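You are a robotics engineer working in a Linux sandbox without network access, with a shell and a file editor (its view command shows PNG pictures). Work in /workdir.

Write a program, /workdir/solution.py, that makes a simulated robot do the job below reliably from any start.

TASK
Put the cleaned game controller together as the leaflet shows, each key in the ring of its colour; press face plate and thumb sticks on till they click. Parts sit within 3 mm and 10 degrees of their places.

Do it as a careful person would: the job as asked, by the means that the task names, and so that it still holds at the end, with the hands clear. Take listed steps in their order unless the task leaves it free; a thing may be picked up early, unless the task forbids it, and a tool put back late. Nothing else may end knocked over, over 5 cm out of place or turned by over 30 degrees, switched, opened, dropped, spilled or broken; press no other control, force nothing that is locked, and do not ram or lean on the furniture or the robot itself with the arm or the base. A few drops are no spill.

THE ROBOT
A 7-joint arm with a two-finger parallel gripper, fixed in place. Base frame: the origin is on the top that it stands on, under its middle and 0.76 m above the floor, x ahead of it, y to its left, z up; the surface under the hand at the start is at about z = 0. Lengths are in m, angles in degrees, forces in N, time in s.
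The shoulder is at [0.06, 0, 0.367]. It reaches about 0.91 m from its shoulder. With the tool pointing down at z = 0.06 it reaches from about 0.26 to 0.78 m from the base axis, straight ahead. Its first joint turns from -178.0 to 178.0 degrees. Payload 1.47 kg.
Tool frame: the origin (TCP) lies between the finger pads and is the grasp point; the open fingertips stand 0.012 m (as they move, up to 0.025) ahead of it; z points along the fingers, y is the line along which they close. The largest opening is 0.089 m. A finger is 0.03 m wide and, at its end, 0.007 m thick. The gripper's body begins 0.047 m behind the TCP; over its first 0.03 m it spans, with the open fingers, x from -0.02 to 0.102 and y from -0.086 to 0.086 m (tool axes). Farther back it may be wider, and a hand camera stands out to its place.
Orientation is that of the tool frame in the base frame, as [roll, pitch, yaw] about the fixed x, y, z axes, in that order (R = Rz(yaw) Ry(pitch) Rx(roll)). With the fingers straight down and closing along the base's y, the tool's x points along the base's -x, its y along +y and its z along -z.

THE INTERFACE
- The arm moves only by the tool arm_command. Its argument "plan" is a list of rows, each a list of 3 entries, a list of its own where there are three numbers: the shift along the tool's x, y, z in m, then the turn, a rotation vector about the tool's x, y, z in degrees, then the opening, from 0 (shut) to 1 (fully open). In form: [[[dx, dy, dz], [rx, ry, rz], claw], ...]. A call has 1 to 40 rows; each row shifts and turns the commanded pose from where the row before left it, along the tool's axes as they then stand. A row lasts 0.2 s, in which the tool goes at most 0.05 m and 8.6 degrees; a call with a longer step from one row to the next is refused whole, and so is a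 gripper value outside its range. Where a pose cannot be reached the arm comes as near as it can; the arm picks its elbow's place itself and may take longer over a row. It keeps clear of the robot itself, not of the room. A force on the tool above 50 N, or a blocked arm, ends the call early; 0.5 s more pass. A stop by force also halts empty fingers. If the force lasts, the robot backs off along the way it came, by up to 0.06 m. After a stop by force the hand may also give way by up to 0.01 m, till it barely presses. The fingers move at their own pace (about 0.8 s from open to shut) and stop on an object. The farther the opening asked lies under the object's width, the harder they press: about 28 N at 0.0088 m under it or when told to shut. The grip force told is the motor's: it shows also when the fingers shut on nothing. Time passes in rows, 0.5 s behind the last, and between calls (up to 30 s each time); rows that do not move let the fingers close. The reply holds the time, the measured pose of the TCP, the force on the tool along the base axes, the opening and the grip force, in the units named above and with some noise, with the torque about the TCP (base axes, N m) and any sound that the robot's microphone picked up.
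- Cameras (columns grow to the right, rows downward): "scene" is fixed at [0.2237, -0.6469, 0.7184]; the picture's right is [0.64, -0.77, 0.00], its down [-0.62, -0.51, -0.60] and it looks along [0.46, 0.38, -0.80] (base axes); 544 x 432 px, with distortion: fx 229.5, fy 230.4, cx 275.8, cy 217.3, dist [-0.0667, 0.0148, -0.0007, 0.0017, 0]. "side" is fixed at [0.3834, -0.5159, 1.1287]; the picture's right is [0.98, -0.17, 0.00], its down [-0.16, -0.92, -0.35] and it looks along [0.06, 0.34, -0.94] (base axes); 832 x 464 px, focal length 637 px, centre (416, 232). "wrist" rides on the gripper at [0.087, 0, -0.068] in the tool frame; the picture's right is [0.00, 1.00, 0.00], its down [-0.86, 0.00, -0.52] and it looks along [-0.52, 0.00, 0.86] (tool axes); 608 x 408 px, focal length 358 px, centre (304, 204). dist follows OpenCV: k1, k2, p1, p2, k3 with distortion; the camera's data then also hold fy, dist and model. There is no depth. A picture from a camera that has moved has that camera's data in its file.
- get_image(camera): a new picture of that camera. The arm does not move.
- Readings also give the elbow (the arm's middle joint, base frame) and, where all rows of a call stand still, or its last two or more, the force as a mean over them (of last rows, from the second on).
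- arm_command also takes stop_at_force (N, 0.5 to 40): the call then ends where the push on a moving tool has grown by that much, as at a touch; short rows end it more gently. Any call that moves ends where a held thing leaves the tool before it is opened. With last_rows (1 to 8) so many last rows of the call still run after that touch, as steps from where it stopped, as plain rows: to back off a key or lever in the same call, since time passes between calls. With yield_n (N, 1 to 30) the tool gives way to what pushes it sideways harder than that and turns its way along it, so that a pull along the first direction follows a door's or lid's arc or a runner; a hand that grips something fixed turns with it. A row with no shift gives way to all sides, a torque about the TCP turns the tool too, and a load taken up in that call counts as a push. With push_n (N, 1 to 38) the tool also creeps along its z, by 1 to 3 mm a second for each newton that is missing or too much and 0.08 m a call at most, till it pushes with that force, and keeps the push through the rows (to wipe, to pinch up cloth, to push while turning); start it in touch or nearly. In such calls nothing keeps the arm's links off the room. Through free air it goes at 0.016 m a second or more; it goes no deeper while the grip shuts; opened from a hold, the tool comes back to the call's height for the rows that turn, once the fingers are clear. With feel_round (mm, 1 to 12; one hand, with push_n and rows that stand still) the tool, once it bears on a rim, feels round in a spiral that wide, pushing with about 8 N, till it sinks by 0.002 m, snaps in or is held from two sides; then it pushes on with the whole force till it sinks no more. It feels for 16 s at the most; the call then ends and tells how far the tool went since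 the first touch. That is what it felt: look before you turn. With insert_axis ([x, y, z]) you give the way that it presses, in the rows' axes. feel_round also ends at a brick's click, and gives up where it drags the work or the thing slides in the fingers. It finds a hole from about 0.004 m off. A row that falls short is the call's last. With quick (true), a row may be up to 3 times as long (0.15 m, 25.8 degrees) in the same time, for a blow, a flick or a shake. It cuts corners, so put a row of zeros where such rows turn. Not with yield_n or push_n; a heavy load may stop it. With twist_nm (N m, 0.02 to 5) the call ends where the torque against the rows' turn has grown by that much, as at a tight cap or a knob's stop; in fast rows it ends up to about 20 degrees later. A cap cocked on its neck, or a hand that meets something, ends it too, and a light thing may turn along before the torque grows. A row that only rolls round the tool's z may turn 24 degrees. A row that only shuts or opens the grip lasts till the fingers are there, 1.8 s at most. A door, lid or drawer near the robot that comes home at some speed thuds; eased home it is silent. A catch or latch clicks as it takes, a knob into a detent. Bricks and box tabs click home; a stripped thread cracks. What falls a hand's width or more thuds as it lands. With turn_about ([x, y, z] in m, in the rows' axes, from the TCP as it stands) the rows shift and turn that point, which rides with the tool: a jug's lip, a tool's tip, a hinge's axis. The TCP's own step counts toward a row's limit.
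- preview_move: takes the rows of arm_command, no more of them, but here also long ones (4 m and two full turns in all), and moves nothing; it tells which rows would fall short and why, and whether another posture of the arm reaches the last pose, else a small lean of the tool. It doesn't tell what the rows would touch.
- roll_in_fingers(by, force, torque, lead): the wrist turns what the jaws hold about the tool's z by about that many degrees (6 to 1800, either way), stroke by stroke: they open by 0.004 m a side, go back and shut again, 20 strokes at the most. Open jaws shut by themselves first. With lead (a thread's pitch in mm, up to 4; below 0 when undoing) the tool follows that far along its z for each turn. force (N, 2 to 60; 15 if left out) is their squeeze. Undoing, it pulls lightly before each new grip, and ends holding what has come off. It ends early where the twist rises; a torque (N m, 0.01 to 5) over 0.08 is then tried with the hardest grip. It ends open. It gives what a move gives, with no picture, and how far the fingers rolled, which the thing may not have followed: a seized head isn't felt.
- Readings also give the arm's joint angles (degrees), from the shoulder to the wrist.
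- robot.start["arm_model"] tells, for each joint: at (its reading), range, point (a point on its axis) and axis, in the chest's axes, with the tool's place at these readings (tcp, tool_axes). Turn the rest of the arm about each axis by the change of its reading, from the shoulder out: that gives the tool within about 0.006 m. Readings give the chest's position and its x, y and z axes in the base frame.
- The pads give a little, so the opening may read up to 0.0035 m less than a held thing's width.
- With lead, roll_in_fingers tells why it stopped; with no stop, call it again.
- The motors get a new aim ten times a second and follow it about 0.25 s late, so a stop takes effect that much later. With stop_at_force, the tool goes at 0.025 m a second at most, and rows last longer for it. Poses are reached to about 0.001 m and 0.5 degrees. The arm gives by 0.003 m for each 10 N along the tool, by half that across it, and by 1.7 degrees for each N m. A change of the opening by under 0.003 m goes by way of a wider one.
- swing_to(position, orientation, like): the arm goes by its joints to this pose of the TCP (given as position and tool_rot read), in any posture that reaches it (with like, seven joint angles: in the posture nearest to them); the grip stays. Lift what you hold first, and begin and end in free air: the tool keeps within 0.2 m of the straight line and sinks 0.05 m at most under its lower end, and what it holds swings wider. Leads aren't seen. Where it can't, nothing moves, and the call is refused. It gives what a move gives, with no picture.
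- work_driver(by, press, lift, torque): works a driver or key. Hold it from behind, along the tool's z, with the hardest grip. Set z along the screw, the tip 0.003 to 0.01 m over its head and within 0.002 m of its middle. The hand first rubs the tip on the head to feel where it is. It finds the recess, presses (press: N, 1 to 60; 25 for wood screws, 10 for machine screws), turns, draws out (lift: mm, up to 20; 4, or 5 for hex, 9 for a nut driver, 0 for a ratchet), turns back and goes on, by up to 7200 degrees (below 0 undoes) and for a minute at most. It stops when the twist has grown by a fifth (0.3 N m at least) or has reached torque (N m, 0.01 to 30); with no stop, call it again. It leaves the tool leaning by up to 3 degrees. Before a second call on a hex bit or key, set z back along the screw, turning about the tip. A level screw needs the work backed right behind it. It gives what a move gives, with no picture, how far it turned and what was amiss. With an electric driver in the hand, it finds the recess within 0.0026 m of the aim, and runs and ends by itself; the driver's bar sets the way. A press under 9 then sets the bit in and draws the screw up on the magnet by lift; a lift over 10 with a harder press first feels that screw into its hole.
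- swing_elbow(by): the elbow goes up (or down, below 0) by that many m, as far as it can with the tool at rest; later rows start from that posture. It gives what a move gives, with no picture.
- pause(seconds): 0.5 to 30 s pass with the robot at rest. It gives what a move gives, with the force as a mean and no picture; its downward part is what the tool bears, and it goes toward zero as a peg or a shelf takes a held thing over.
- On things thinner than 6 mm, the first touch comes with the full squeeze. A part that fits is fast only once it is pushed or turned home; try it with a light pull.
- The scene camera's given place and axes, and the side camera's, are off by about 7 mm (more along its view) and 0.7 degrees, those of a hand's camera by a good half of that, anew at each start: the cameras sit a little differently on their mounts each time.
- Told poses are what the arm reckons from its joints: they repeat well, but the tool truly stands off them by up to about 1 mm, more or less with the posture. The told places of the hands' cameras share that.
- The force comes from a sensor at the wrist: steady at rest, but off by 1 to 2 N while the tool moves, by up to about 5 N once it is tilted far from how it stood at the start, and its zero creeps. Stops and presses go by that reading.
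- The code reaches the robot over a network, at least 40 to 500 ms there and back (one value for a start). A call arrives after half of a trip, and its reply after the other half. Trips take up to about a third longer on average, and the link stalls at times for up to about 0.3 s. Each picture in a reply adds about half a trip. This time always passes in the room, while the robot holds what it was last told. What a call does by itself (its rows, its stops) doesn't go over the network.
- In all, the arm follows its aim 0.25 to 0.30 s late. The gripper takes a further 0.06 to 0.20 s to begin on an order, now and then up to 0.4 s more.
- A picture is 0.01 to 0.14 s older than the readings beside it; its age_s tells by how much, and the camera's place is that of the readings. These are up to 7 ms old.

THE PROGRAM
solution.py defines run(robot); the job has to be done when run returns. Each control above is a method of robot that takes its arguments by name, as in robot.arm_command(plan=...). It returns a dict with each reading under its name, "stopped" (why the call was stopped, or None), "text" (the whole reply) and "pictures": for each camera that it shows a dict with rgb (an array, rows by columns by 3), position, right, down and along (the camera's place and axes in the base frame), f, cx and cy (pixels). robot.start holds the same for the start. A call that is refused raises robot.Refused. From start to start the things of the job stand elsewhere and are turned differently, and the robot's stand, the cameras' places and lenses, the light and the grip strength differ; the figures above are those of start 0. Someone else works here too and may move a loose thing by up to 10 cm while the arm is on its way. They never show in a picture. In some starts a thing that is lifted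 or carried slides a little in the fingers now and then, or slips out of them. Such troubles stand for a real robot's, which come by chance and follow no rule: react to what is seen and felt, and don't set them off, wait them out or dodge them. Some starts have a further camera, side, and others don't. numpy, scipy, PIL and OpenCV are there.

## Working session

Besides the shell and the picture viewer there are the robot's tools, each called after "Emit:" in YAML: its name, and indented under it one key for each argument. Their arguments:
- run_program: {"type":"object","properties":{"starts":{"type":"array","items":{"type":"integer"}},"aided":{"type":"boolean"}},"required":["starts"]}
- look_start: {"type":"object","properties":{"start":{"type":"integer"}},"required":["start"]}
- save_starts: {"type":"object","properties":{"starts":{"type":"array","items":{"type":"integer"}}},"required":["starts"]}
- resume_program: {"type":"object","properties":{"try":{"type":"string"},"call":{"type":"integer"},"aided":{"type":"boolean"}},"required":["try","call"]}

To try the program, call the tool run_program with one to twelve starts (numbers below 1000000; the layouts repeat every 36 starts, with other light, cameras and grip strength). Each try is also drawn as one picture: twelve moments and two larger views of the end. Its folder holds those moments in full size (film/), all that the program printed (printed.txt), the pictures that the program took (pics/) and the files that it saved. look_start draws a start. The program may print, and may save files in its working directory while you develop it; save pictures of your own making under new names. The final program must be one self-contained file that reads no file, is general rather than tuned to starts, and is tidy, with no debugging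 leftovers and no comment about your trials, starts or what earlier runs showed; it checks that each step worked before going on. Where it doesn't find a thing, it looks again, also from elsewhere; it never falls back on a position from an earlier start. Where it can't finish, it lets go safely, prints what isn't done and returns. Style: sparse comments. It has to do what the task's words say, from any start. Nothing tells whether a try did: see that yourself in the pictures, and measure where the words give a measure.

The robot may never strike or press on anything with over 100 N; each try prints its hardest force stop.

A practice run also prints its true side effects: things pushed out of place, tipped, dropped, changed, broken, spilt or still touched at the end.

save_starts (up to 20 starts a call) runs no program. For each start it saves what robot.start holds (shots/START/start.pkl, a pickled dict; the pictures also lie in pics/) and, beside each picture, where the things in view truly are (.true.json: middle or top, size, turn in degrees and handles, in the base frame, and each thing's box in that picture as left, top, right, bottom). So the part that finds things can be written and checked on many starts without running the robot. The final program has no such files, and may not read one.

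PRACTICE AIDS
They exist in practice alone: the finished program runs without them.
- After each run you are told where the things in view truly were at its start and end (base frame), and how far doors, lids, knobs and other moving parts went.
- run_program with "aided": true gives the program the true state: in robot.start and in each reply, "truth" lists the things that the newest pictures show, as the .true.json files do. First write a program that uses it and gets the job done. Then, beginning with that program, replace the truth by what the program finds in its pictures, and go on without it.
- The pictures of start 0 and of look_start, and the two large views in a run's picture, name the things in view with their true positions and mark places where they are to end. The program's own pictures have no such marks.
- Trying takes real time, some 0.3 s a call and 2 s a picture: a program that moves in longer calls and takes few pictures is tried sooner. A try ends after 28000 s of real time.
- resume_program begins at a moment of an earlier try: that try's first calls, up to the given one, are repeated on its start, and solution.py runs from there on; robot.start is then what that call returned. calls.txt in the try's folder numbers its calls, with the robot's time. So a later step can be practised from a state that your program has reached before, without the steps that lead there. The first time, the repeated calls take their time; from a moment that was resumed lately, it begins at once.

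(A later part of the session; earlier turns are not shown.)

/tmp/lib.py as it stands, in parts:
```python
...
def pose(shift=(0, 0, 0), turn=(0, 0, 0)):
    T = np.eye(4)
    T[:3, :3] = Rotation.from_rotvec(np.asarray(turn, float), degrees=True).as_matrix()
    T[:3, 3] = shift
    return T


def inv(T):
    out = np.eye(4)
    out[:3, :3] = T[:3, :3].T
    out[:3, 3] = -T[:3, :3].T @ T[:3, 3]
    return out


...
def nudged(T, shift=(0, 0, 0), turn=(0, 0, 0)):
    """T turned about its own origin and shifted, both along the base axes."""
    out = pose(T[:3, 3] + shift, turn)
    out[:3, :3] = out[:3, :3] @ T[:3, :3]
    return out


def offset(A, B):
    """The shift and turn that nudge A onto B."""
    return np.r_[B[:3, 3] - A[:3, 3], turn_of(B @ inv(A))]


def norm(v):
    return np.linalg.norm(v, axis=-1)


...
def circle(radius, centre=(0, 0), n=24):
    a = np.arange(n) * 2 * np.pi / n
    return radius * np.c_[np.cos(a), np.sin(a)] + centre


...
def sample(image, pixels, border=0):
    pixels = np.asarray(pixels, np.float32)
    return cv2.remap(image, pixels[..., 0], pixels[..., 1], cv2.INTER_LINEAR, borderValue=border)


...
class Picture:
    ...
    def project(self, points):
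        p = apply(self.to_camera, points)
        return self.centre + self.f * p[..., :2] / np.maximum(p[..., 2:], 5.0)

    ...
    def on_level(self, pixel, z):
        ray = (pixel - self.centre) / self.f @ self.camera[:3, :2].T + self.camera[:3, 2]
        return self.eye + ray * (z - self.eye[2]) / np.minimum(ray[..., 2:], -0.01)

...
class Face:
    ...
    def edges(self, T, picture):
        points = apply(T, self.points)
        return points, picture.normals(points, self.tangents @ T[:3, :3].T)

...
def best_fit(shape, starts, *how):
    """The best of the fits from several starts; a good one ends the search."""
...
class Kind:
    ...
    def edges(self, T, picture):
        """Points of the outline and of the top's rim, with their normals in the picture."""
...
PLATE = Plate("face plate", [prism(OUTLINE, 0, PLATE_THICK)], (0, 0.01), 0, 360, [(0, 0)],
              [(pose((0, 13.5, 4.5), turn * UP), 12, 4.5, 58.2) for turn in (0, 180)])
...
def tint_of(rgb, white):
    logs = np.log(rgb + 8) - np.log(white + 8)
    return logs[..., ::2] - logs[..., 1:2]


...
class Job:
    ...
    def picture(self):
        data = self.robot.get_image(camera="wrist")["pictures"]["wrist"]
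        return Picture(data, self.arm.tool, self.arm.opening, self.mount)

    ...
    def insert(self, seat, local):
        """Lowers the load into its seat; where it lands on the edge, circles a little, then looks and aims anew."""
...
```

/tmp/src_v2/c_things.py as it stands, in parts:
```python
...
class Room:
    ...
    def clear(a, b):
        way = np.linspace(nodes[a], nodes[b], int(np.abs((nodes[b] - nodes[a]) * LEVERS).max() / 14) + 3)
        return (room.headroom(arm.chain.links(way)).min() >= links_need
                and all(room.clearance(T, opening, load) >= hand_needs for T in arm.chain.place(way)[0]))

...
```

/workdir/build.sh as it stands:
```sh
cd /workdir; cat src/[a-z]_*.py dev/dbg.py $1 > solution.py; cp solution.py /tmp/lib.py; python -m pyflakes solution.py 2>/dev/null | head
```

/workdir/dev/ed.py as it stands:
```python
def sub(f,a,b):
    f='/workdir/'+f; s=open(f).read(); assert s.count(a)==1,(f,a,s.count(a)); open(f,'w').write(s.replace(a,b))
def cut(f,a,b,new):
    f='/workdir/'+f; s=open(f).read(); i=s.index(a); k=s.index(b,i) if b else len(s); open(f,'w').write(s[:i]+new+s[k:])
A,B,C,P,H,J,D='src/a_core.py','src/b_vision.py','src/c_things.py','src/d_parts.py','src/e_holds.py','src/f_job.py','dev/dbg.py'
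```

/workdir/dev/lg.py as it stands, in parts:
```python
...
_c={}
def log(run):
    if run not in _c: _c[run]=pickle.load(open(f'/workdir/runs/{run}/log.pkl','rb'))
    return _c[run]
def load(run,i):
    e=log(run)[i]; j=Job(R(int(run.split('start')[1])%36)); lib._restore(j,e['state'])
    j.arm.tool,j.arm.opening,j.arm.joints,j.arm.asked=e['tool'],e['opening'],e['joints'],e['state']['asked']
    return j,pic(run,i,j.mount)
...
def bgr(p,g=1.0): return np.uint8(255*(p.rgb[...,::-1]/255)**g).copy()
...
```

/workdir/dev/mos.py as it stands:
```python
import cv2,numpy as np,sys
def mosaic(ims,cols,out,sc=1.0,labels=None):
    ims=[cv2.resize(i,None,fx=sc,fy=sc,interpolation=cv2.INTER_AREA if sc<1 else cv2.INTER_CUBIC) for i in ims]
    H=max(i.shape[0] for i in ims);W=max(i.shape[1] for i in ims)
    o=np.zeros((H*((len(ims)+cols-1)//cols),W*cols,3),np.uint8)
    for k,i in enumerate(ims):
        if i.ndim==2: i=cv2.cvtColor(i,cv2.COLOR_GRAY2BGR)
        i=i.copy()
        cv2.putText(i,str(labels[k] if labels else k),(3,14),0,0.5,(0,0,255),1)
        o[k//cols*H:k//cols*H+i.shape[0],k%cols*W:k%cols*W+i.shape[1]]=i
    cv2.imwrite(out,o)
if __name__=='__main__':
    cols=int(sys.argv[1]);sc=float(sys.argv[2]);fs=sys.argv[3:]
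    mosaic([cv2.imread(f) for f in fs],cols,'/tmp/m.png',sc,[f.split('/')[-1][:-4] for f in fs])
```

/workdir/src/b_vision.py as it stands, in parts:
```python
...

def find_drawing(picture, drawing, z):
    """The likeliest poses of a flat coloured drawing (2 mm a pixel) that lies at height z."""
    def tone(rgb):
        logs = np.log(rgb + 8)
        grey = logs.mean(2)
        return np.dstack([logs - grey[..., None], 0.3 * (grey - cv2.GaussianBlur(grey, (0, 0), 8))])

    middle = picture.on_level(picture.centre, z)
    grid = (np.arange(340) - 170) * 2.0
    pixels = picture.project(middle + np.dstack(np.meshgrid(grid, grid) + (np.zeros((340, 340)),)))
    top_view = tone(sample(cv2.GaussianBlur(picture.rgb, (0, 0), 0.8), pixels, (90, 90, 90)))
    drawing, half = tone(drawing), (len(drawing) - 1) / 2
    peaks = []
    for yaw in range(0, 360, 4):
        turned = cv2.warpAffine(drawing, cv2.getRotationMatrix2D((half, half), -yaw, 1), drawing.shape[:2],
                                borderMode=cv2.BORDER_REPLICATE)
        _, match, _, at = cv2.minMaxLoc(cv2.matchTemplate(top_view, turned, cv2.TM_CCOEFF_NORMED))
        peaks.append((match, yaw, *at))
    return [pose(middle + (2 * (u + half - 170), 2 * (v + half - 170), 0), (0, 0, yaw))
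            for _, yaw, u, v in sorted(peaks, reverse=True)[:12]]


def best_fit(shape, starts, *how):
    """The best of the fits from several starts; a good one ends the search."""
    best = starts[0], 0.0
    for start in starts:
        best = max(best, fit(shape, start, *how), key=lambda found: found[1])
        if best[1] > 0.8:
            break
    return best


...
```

```bash
cd /workdir; for s in 101 37 40; do echo == $s; awk '/found face plate/{f=1} f' runs/046_start$s/notes.txt | cut -c1-150 | grep -v "plate \[.* 0\.[0-3][0-9]$" | head -48; done
```

```text
== 101
 456 p62 found face plate [-181.6  0.1  5.2] 0.05 0.92
 456 p62 hold [ 0.0 13.5 20.3] -8.00 58.20 11.42 11.02
 464 p63 hover [ 0.2 -0.3 0.0] 0.88 0.86
 469 p63 gripped 58.70 [ 0.1 -0.1 -0.5]
 474 p64 in hand [ 2.6 0.5 -0.3] 0.17
 474 p64 TROUBLE the face plate has slid in the fingers
 506 p67 plate [ 49.4 -45.5  4.0  0.0  0.0 -15.4] 0.50
 545 p73 plate [-141.7  37.1  14.4  7.4  8.9 -129.8] 0.60
 545 p73 found face plate [-126.7 -73.5  14.4] 9.28 0.60
 545 p73 restage face plate 9.28 0.00 [-3.0 13.5 21.3] 10.91 [ 60.0 -170.0  -1.5] 12.67 12.67
 556 p74 hover [ 0.5 -0.1 -0.1] 0.08 0.00
 556 p74 TROUBLE the face plate is no longer where it was seen
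 593 p79 plate [-0.7 -0.1 13.7 0.3 0.2 -0.1] 0.64
 629 p84 plate [ 207.4 -157.3  26.4  -2.7  17.3 -91.3] 0.72
 629 p84 found face plate [258.0 34.5 26.4] 15.68 0.72
 629 p84 restage thumb stick 0.12 0.00 [ 7.5 0.0 27.4] 7.20 [ 30.0 -94.0 12.4] 12.21 12.21
 664 p85 hover [-0.1 0.4 0.0] 0.91 0.79
 669 p85 gripped 18.70 [ 0.4 -0.1 0.0]
 725 p91 plate [-0.5 -0.1 13.4 0.3 0.2 -0.1] 0.65
 742 p94 plate [-129.8  16.3  4.0  0.0  -0.0 -125.3] 0.55
 755 p96 plate [ 210.4 -151.6  36.7  -9.2  -3.1 -94.8] 0.69
 755 p96 found face plate [256.1 40.6 36.7] 8.63 0.69
 794 p96 drag [274.8 -31.6 52.6] [-24.0  0.1  0.0] 0.03 0.05
 800 p96 TROUBLE the fingers cannot get at the face plate
 806 p97 plate [119.0 17.7 22.3  4.7 -8.7 54.4] 0.61
 806 p97 found face plate [72.0 96.4 22.3] 9.55 0.61
 806 p97 restage face plate 9.55 0.00 [ 1.5 13.5 20.3] 11.94 [ 60.0 -170.0  -1.5] 14.97 14.97
 816 p98 hover [0.2 0.1 0.0] 0.09 0.02
 816 p98 TROUBLE the face plate is no longer where it was seen
 857 p104 plate [-112.6 233.5  13.8  -2.4  8.2  53.9] 0.59
 857 p104 found face plate [-244.4  86.3  13.8] 8.21 0.59
 886 p104 TROUBLE the fingers cannot get at the face plate
 918 p109 plate [-39.3 170.3  4.0 -0.0 -0.0 53.1] 0.46
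 923 p110 plate [-216.6 175.7  4.0  -0.0  -0.0  82.3] 0.40
 964 p117 plate [ 218.3 -108.6  22.1  -0.6 -10.2 -30.8] 0.60
 964 p117 found face plate [231.4 76.7 22.1] 10.08 0.60
 964 p117 restage face plate 10.08 0.00 [ -7.5 -13.5 20.3] 9.33 [ 60.0 -170.0  -1.5] 18.60 18.60
 974 p118 hover [-0.2 0.2 0.0] 0.07 -0.00
 974 p118 TROUBLE the face plate is no longer where it was seen
1013 p124 plate [-47.0 193.4 25.1 -2.1  6.5  3.2] 0.61
1013 p124 found face plate [-169.7 104.1  25.1] 6.86 0.61
1032 p124 drag [-234.8  58.3  38.0] [ -6.3 -23.2  0.0] 0.02 0.02
1038 p124 TROUBLE the fingers cannot get at the face plate
1067 p128 plate [ 211.7 -143.3  4.0  0.0  -0.0 -36.4] 0.45
1085 p131 plate [ -6.0 180.6  4.0 -0.0 -0.0 -0.7] 1.00
1085 p131 found face plate [-131.5 123.9  4.0] 0.01 1.00
1104 p131 drag [-131.3 128.7  8.5] [-12.1 -20.7  0.0] 0.04 0.05
1109 p131 TROUBLE the fingers cannot get at the face plate
== 37
 620 p81 found face plate [-182.4  0.7  5.4] 0.31 0.95
 620 p81 hold [ -0.0 -13.5 18.3] 0.00 58.20 11.63 5.28
 632 p82 hover [-0.6 -0.1 -0.1] 0.63 0.82
 638 p82 gripped 58.80 [ 0.8 -0.1 -0.3]
 642 p82 TROUBLE the held thing left the tool; the commanded pose is now the measured one
 657 p83 plate [-3.0 20.3 37.8 0.0 -1.7 -6.9] 0.90
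 657 p83 restage face plate 1.66 0.00 [ 0.0 13.5 18.3] 11.63 [ 60.0 -170.0  -1.5] 9.25 9.25
 671 p84 hover [ 0.4 -0.2 -0.1] 0.61 0.79
 678 p84 gripped 58.80 [ 0.5 -0.4 -1.0]
 748 p91 plate [-142.2 211.1  4.2  0.0  -0.0  35.3] 0.52
 772 p94 plate [-0.4 0.5 12.9 0.6 0.2 0.2] 0.69
 772 p94 found face plate [-0.6 0.0 12.9] 0.67 0.69
 772 p94 restage face plate 0.67 0.00 [-12.0 13.5 22.3] 5.66 [ 60.0 -170.0  -1.5] 61.73 61.73
 790 p95 hover [ 1.7 -0.5 0.5] 0.39 0.53
 797 p95 gripped 58.00 [ 0.1 0.3 -0.6]
 915 p110 TROUBLE the face plate is not in sight
1020 p124 TROUBLE the face plate is not in sight
1144 p138 TROUBLE the face plate is not in sight
1250 p152 TROUBLE the face plate is not in sight
1338 p163 plate [45.4 70.6 33.0 -9.1 6.2 49.6] 0.52
1359 p166 TROUBLE the face plate is not in sight
1441 p178 plate [60.0 35.7 35.6 3.0 1.7 56.9] 0.88
1441 p178 found face plate [17.3 67.7 35.6] 3.29 0.88
1441 p178 restage face plate 3.29 0.00 [ 1.5 13.5 20.3] 11.94 [ 60.0 -170.0  -1.5] 10.40 10.40
1452 p179 hover [ 1.2 -0.2 1.1] 0.05 0.00
1452 p179 TROUBLE the face plate is no longer where it was seen
1550 p193 TROUBLE the face plate is not in sight
== 40
 534 p77 found face plate [-181.8  0.9  5.4] 0.27 0.98
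 534 p77 hold [ -0.0 -13.5 18.3] 0.00 58.20 11.63 5.24
 544 p78 hover [-0.6 0.3 -0.0] 0.93 0.88
 550 p78 gripped 58.80 [ 0.6 0.5 -0.7]
 554 p79 in hand [-0.3 0.2 -3.6] 0.34
 554 p79 TROUBLE the face plate has slid in the fingers
 560 p79 TROUBLE stopped in row 11: the held thing left the tool; the commanded pose is now the measured one
 573 p80 plate [ 1.4 -0.2 13.9 -0.0 -0.2 -0.5] 0.68
 611 p85 plate [ 1.5 -0.2 14.0 0.2 0.1 -0.4] 0.64
 631 p88 plate [-132.2  20.2  4.4  0.0  -0.0 -125.7] 0.50
 648 p90 plate [ 1.9 -0.3 13.9 0.4 -0.5 -0.5] 0.71
 648 p90 found face plate [ 1.5 1.1 13.9] 0.62 0.71
 648 p90 restage face plate 0.62 0.00 [ -0.0 -13.5 23.3] 6.56 [ 60.0 -170.0  -1.5] 92.47 92.47
 666 p91 hover [-0.4 -0.1 0.0] 0.47 0.57
 671 p91 gripped 58.80 [ 0.1 0.3 -1.1]
 706 p95 plate [ 172.6 -162.3  37.9 -14.4  10.7 -43.0] 0.45
 720 p97 plate [-58.5 187.9 16.0 -12.6  1.0 47.6] 0.40
 726 p98 plate [-124.6 243.0  14.3  3.4  -3.2  54.7] 0.43
 731 p99 plate [-167.9  67.4  32.4  9.2  15.2 -131.0] 0.56
 731 p99 found face plate [-166.4 -71.0  32.4] 14.15 0.56
 731 p99 restage face plate 14.15 0.00 [ 1.5 -13.5 20.3] 11.94 [ 60.0 -170.0  -1.5] 14.47 14.47
 740 p100 hover [-0.4 0.2 -0.5] 0.09 -0.01
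 740 p100 TROUBLE the face plate is no longer where it was seen
 773 p105 plate [-214.9 177.3  4.4  -0.0  -0.0  89.7] 0.55
 773 p105 found face plate [-277.3 -26.6  4.4] 0.02 0.55
 773 p105 hold [ 0.0 13.5 20.3] -8.00 58.20 11.42 6.90
 783 p106 hover [-0.0 -0.2 0.0] 0.08 0.00
 783 p106 TROUBLE the face plate is no longer where it was seen
 815 p111 plate [-216.4 175.8  4.4  -0.0  -0.0  89.8] 0.56
 815 p111 found face plate [-277.4 -28.6  4.4] 0.02 0.56
 815 p111 hold [ -0.0 -13.5 20.3] -8.00 58.20 11.42 7.62
 828 p112 hover [-0.2 0.6 1.1] 0.08 0.00
 828 p112 TROUBLE the face plate is no longer where it was seen
 839 p114 plate [ 77.1 -77.2  4.4 -0.0  0.0 -18.7] 0.44
 855 p117 plate [127.4 -21.8 39.7 -2.0  7.1 -49.6] 0.42
 860 p118 plate [-146.6 189.4  32.5  -8.9  1.8  38.4] 0.72
 860 p118 found face plate [-237.6  30.3  32.5] 8.93 0.72
 860 p118 restage face plate 8.93 0.00 [ 1.5 13.5 20.3] 11.94 [ 60.0 -170.0  -1.5] 11.92 11.92
 868 p119 hover [-0.2 0.0 0.5] 0.08 0.00
 868 p119 TROUBLE the face plate is no longer where it was seen
 902 p124 plate [140.2 -18.6 36.1 -3.8 -1.9 -54.9] 0.55
 902 p124 found face plate [112.3 86.0 36.1] 4.13 0.55
 902 p124 restage face plate 4.13 0.00 [ 0.0 13.5 19.3] 11.93 [ 60.0 -170.0  -1.5] 9.37 9.37
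 913 p125 hover [-0.1 0.3 0.2] 0.06 0.01
 913 p125 TROUBLE the face plate is no longer where it was seen
 963 p133 plate [-128.8  25.6  14.3  7.1  9.2 -130.0] 0.63
 963 p133 found face plate [-109.2 -73.0  14.3] 9.32 0.63
 963 p133 restage face plate 9.32 0.00 [ -0.0 -13.5 18.3] 11.63 [ 60.0 -170.0  -1.5] 12.57 12.57
```

View /workdir/runs/046_start37/film.png

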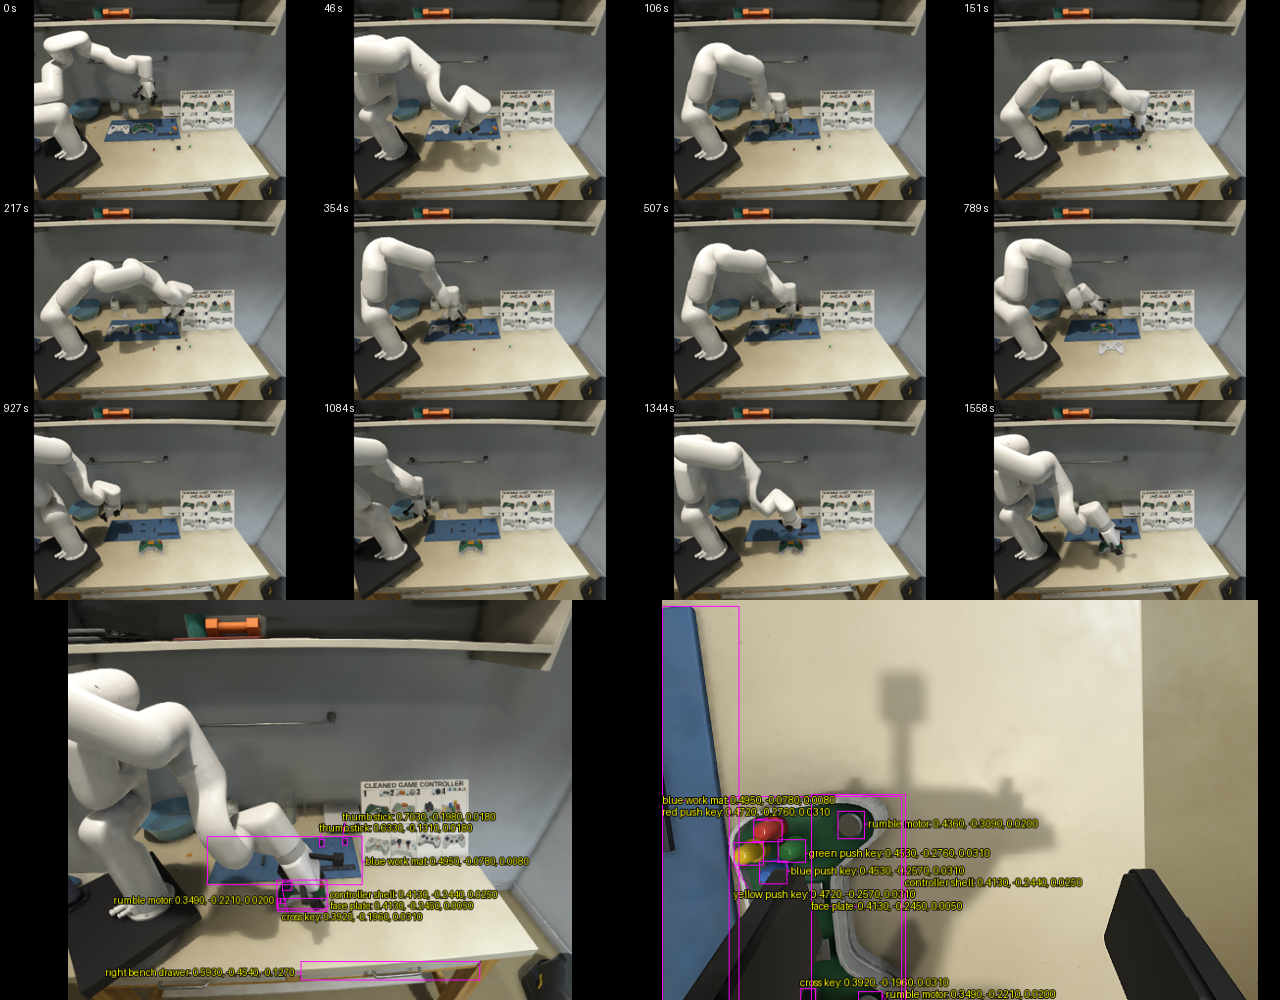

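```bash
cd /workdir; python dev/lg.py 3 1 046_start101:63,64,65 046_start40:79,81,82 046_start37:85,86,94; awk '$1>464 && $1<495' runs/046_start101/moves.txt | cut -c1-170;  awk '$1>544 && $1<570' runs/046_start40/moves.txt | cut -c1-170
```

```text
 467.4 [-178.1   13.8   24.8] t-8 w68.0 F[-0.1  0.1  0.5]   q[1.7, 17.4, 13.5, 166.0, 68.4, 3.1, -8.9]
 469.0 [-178.3   13.6   24.8] t-8 w58.7 F[-2.3 -0.6  5.6]   q[1.8, 17.3, 13.4, 166.1, 68.2, 3.2, -8.8]
 471.0 [-177.7   13.4   68.8] t-8 w58.7 F[ 0.2 -0.1 -0.1]   q[12.5, -1.1, -5.4, 174.6, 28.7, 13.0, 23.6]
 473.1 [-21.7 -97.2 117.7] t-2 w58.3 F[-0.4  0.1 -0.2]   q[-22.7, -7.1, -12.3, 168.7, 28.1, 12.8, 24.1]
 474.5 [ 3.6 12.8 67.9] t-8 w58.3 F[-0.1  0.  -0.4]   q[-30.7, 16.9, 10.4, 146.2, 0.6, 24.6, 24.1]
 475.7 [ 3.5 12.6 69.3] t-8 w58.3 F[-0.1 -0.1 -0.3]   q[-30.7, 16.6, 10.4, 146.2, 0.7, 24.8, 23.7]
 477.0 [  62.9 -156.7   68.1] t-8 w58.3 F[-0.2  0.4 -0.5]   q[-44.7, 19.4, -1.5, 140.9, 0.6, 27.8, -1.8]
 481.4 [  63.2 -156.9   21.2] t-8 w58.3 F[-0.2  0.2  0.7]  stopped in row 19: the force on the tool changed b q[-45.2, 28.2, -1.1, 139.3, 1.4, 20.4, -2.6]
 482.8 [  63.2 -156.9   21.2] t-8 w63.6 F[-0.2  0.1 -0.2]   q[-45.2, 28.2, -1.1, 139.3, 1.4, 20.4, -2.6]
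 484.7 [  62.9 -156.4   64.4] t-8 w63.6 F[-0.1 -0.3  0.3]   q[-44.6, 19.9, -1.6, 141.1, 1.1, 26.9, -2.3]
 486.4 [  37.8 -173.1  150.7] t25 w63.6 F[ 0.1 -0.   0.3]   q[-53.8, -4.9, -6.0, 170.8, -29.9, -11.7, 15.5]
 488.0 [  37.8 -173.1  150.6] t25 w88.9 F[-0.3 -0.3  0.4]   q[-53.7, -4.8, -6.2, 170.8, -30.0, -11.7, 15.5]
 544.2 [-181.1   14.2   62.3] t0 w67.7 F[-0.4 -0.1  0.1]   q[6.3, 12.3, 2.8, 159.1, -3.2, 8.3, -123.0]
 548.4 [-182.3   14.9   22.8] t-0 w67.7 F[-0.4 -0.4  0.2]   q[8.7, 22.6, 0.3, 157.0, -4.8, 0.2, -120.8]
 550.4 [-182.4   14.9   22.9] t-0 w58.8 F[-0.1 -0.7  0.9]   q[8.7, 22.6, 0.3, 157.0, -4.8, 0.1, -120.8]
 552.5 [-183.1   13.8   65. ] t-0 w58.8 F[-0.1 -0.1 -0.1]   q[5.7, 11.5, 3.5, 159.5, -3.9, 8.7, -121.6]
 554.0 [ 2.7 13.2 64.9] t0 w58.8 F[-0.4 -0.8 -0.3]   q[-9.8, 25.8, 0.1, 132.7, 0.2, 21.4, -144.4]
 555.4 [ 1.8 14.2 64.9] t0 w58.8 F[-0.4 -0.2 -0.1]   q[-9.4, 25.9, -0.1, 132.5, -0.2, 21.7, -143.9]
 557.3 [  60.4 -156.4   64.7] t0 w58.8 F[-0.2 -0.1 -0.1]   q[-49.3, 25.1, 14.1, 135.5, -17.1, 21.0, -155.6]
 560.2 [  61.1 -156.5   28.3] t-0 w48.8 F[-0.4  0.1  0.2]  stopped in row 11: the held thing left the tool; t q[-46.3, 31.5, 10.4, 133.7, -20.4, 16.2, -152.5]
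 561.6 [  61.1 -156.5   28.2] t-0 w53.6 F[-0.3  0.   0.1]   q[-46.3, 31.5, 10.4, 133.7, -20.4, 16.1, -152.5]
 563.5 [  60.7 -157.1   65. ] t-0 w53.6 F[-0.6  0.   0.2]   q[-49.6, 25.1, 14.4, 135.5, -17.4, 21.0, -154.9]
 565.2 [  60.9 -157.1   64.9] t-0 w88.7 F[-0.6 -0.1  0.2]   q[-49.6, 25.1, 14.4, 135.4, -17.4, 21.0, -154.9]
 569.0 [ 50.  -56.6  95. ] t-14 w88.7 F[-0.2 -0.4  0.2]   q[-23.2, 27.3, 6.8, 120.2, -18.9, 45.6, -3.1]
```

View /tmp/m.png

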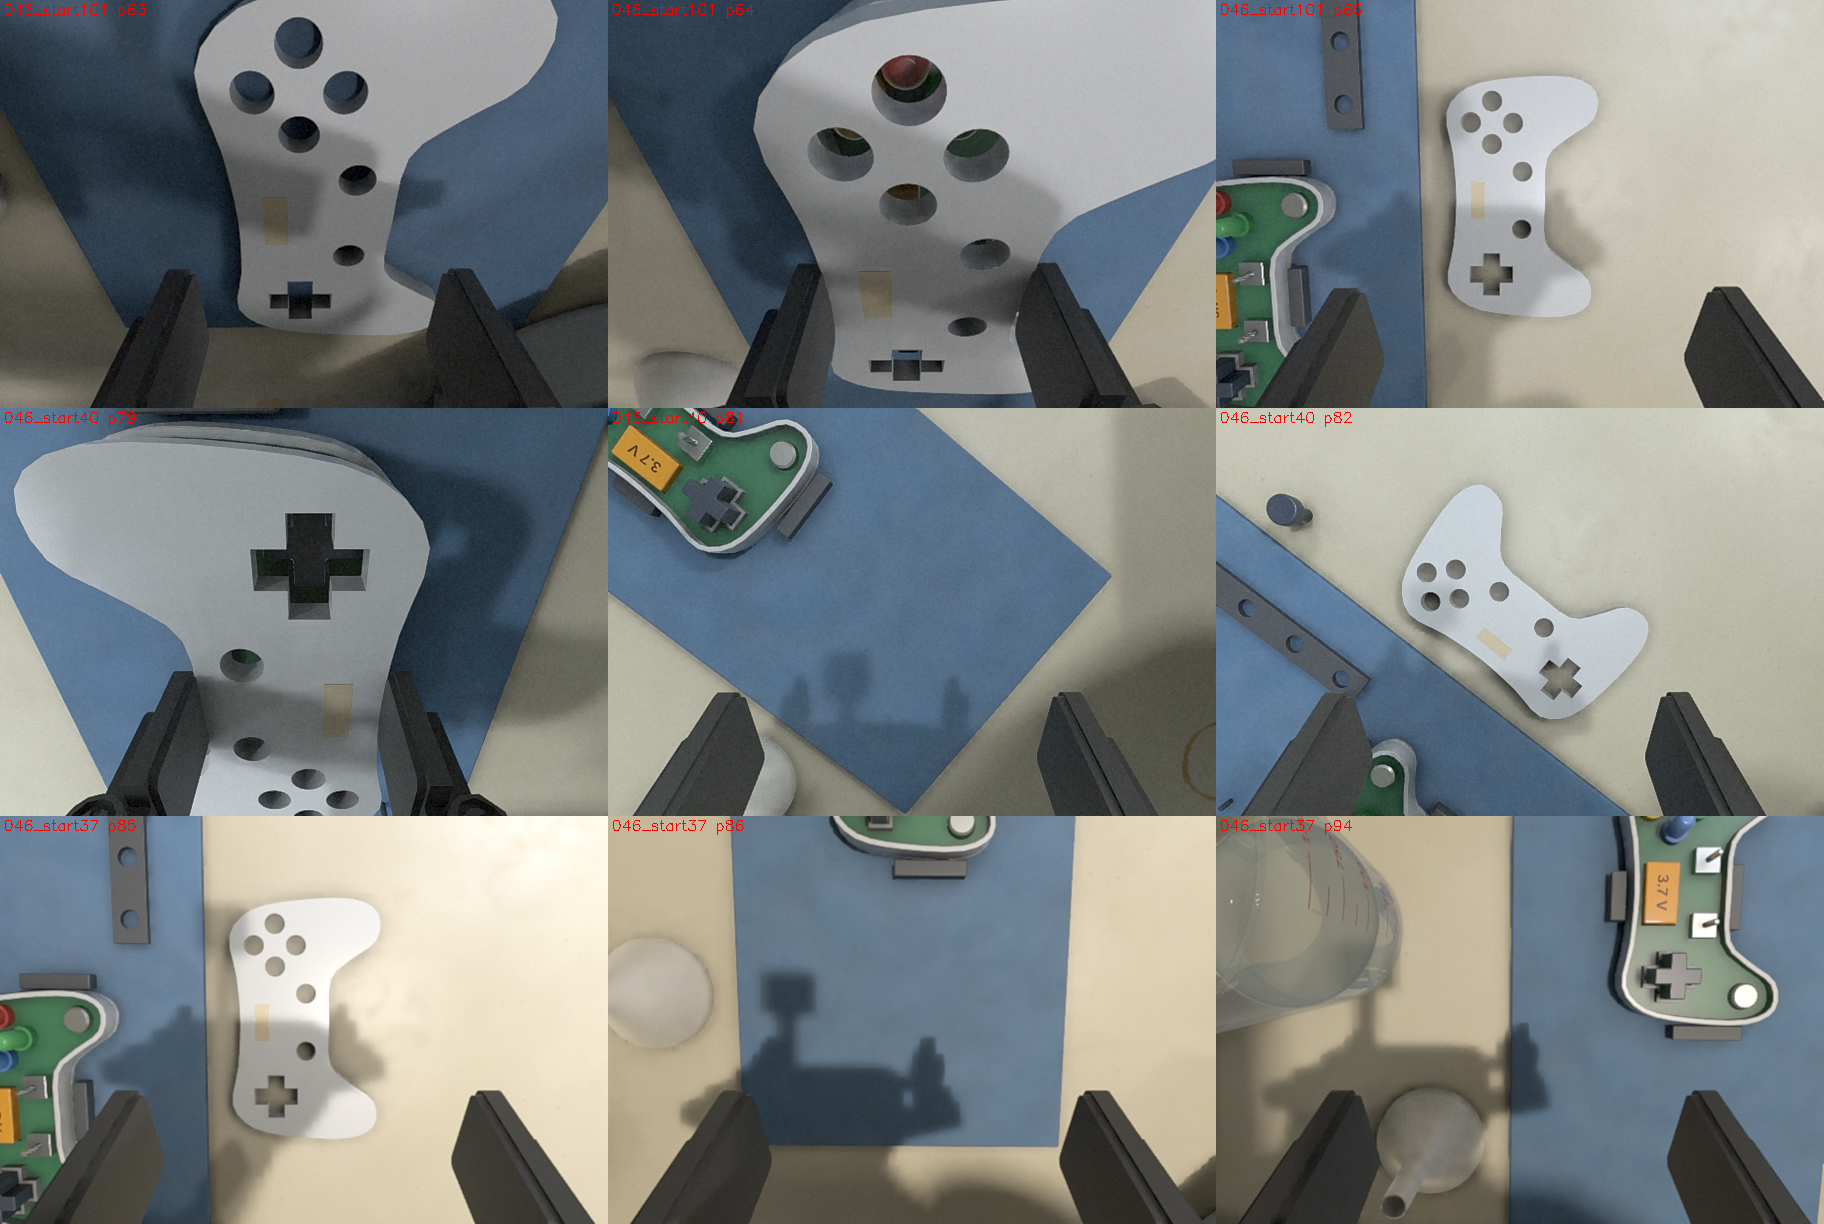

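```bash
cd /workdir/dev; cat > t_tmp.py <<'E'
from lg import *
lib.note=lambda *a: None
ims=[]
for run in sorted(glob.glob('/workdir/runs/0[234]*/log.pkl')):
    run=run.split('/')[-2]
    if int(run[:3])<29: continue
    for i,e in enumerate(log(run)):
        ld=e['state']['load']
        if ld and ld[0]==8:
            j,p=load(run,i); T0=p.tool@j.load.held; t=time.time()
            starts=[p.tool@nudged(j.load.held,(x,0,z),(0,a,0)) for x,z,a in sorted(itertools.product((0,4,-4,8,-8),(0,4,-4),(0,6,-6,12,-12)),key=norm)]
            T,sh=best_fit(PLATE,starts,[p],(4,0.5,4,1,6,1),(12,9,6,4,3,2,1.5,1.5),(),p.tool[:3,:3])
            print(run,i,offset(j.load.held,inv(p.tool)@T),round(sh,2),round(time.time()-t,1))
            if run in('046_start101','046_start40'):
                im=bgr(p,.7)
                for TT,c in((T0,(0,0,255)),(T,(0,255,0))):
                    for q in p.project(PLATE.edges(TT,p)[0]): cv2.circle(im,tuple(np.int32(np.round(q))),1,c,-1)
                ims.append(im)
    _=lib; import lg; lg._c.clear()
cv2.imwrite('/tmp/m.png',np.hstack(ims))
E
python t_tmp.py
```

```text
029_start10 69 [ 0.2 -0.1  0.1 -0.   0.  -0.1] 0.91 0.0
030_start22 66 [ 0.1  0.3  0.7  0.2 -0.1 -0.2] 0.82 0.0
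030_start23 86 [-0.1  0.1  0.2  0.4  0.1  0. ] 0.92 0.0
030_start26 68 [ 0.1 -0.2  0.4 -0.2  0.3 -0.1] 0.95 0.0
030_start29 83 [ 0.   0.4  0.1 -0.1 -0.2  0.3] 0.93 0.0
039_start0 25 [-0.6  0.3  0.5  0.1 -0.2  0.3] 0.93 0.0
044_start46 70 [-0.1 -0.2  0.5  0.2 -0.2 -0.1] 0.92 0.0
044_start48 77 [-5.  -0.4 -7.6 -0.6 12.7 -0.6] 0.19 1.4
044_start55 87 [-0.3 -0.2  0.2 -0.   0.3  0. ] 0.87 0.0
044_start64 69 [-0.3 -0.4  0.6 -0.2 -0.3 -0.2] 0.94 0.0
045_start57 68 [-0.1 -0.2  0.4 -0.1  0.   0. ] 0.93 0.0
045_start70 89 [-0.  -0.1  0.3 -0.1  0.2  0.1] 0.9 0.0
045_start71 75 [-0.3  0.5  0.5 -0.2 -0.1 -0. ] 0.94 0.0
045_start84 75 [-0.  -0.2  1.2 -0.4 -0.4 -0.2] 0.88 0.0
046_start101 64 [4.  0.1 3.  0.3 3.9 0.6] 0.9 0.0
046_start39 91 [-0.  -0.1  0.3 -0.3  0.5  0.1] 0.88 0.0
046_start40 79 [-0.1 -0.2  4.6 -0.2  0.2 -0. ] 0.96 0.0
046_start41 64 [-0.2 -0.2  0.7  0.3 -0.  -0.1] 0.84 0.0
046_start42 86 [ 1.3 -0.3  0.2 -0.1  0.1  0.3] 0.92 0.0
046_start43 76 [-1.1 -0.1  0.4 -0.3  0.2 -0.1] 0.85 0.0
046_start90 67 [-1.3 -0.1  2.6 -0.4 -1.9 -0.2] 0.83 0.0
```

View /tmp/m.png

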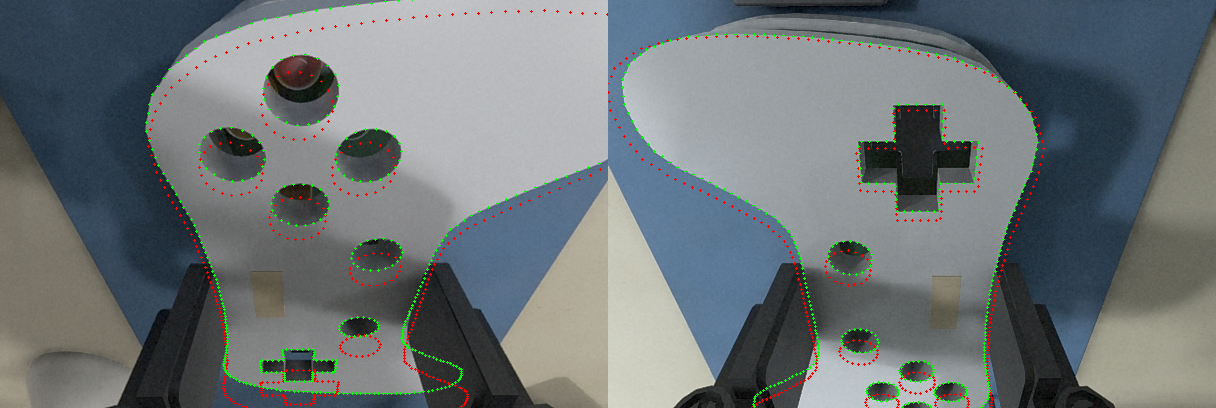

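```bash
cd /workdir; cat > /tmp/e.py <<'E'
import sys; sys.path.insert(0,'/workdir/dev')
from ed import *
cut(B,'def find_drawing(','def best_fit(','''def tones(rgb):
    logs = np.log(rgb + 8)
    grey = logs.mean(2)
    return np.dstack([logs - grey[..., None], 0.3 * (grey - cv2.GaussianBlur(grey, (0, 0), 8))])


def find_drawing(picture, drawing, z, features=tones):
    """The likeliest poses of a flat coloured drawing (2 mm a pixel) that lies at height z."""
    middle = picture.on_level(picture.centre, z)
    grid = (np.arange(340) - 170) * 2.0
    pixels = picture.project(middle + np.dstack(np.meshgrid(grid, grid) + (np.zeros((340, 340)),)))
    top_view = np.float32(features(sample(cv2.GaussianBlur(picture.rgb, (0, 0), 0.8), pixels, (90, 90, 90))))
    half, peaks = (len(drawing) - 1) / 2, []
    for yaw in range(0, 360, 4):
        turned = cv2.warpAffine(drawing, cv2.getRotationMatrix2D((half, half), -yaw, 1), drawing.shape[:2],
                                borderMode=cv2.BORDER_REPLICATE)
        _, match, _, at = cv2.minMaxLoc(cv2.matchTemplate(top_view, np.float32(features(turned)), cv2.TM_CCOEFF_NORMED))
        peaks.append((match, yaw, *at))
    return [pose(middle + (2 * (u + half - 170), 2 * (v + half - 170), 0), (0, 0, yaw))
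            for _, yaw, u, v in sorted(peaks, reverse=True)[:12]]


''')
E
python /tmp/e.py; sh build.sh; cd dev; cat > mkplates.py <<'E'
from lg import *
import lg
out=[]
for run in sorted(glob.glob('/workdir/runs/0[234]*/log.pkl')):
    run=run.split('/')[-2]
    if int(run[:3]) not in (29,30,44,45,46): continue
    L=log(run); T=None; picked=False
    for i,e in enumerate(L):
        s=e['state']
        if s['white'] is None: continue
        if s['load'] and s['load'][0]==8: picked=True; continue
        pl=[x[1] for x in s['loose'] if x[0]==8]
        if T is None: T=next((x[1] for f in L for x in f['state']['loose'] if x[0]==8),None)
        if 8 in s['filled'] or s['load']: continue
        if run=='046_start37' and i>82: picked=True
        if run=='046_start37' and i>94: continue
        cam=e['tool']@s['mount']
        if cam[2,3]<185 or e['opening']<80: continue
        out.append(dict(run=run,i=i,png=e['png'],data=e['data'],tool=e['tool'],opening=e['opening'],mount=s['mount'],white=s['white'],bench=s['bench'],shell=s['shell'],truth=None if picked else T,picked=picked))
    lg._c.clear()
print(len(out),sum(o['picked'] for o in out)); pickle.dump(out,open('/tmp/plateset.pkl','wb'))
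E
python mkplates.py; cat > t_tmp.py <<'E'
from lg import *
S=pickle.load(open('/tmp/plateset.pkl','rb'))
sel=[o for o in S if (o['run'],o['i']) in [('046_start101',65),('046_start40',82),('046_start37',85),('046_start37',94),('046_start37',83),('044_start48',75),('044_start48',99),('046_start43',8),('045_start54',8)]]
ims=[]
for o in sel:
    rgb=np.float32(cv2.imdecode(o['png'],1)); t=tint_of(cv2.GaussianBlur(rgb,(0,0),1),o['white']); print(o['run'],o['i'],o['white'])
    w=np.exp(-(norm(t)/0.12)**2)
    ims.append(np.hstack([np.uint8(rgb),np.uint8(255*w)[...,None].repeat(3,2)]))
mosaic(ims,3,'/tmp/m.png',0.5,[f"{o['run']} {o['i']}" for o in sel])
E
python t_tmp.py
```

```text
695 165
044_start48 75 [111.1 109.8 102.1]
044_start48 99 [111.1 109.8 102.1]
045_start54 8 [120.7 123.5 122.9]
046_start101 65 [113.2 116.  118.2]
046_start37 83 [106.4 104.9  99.6]
046_start37 85 [106.4 104.9  99.6]
046_start37 94 [106.4 104.9  99.6]
046_start40 82 [118.7 126.4 129. ]
046_start43 8 [107.8 108.8 107.3]
```

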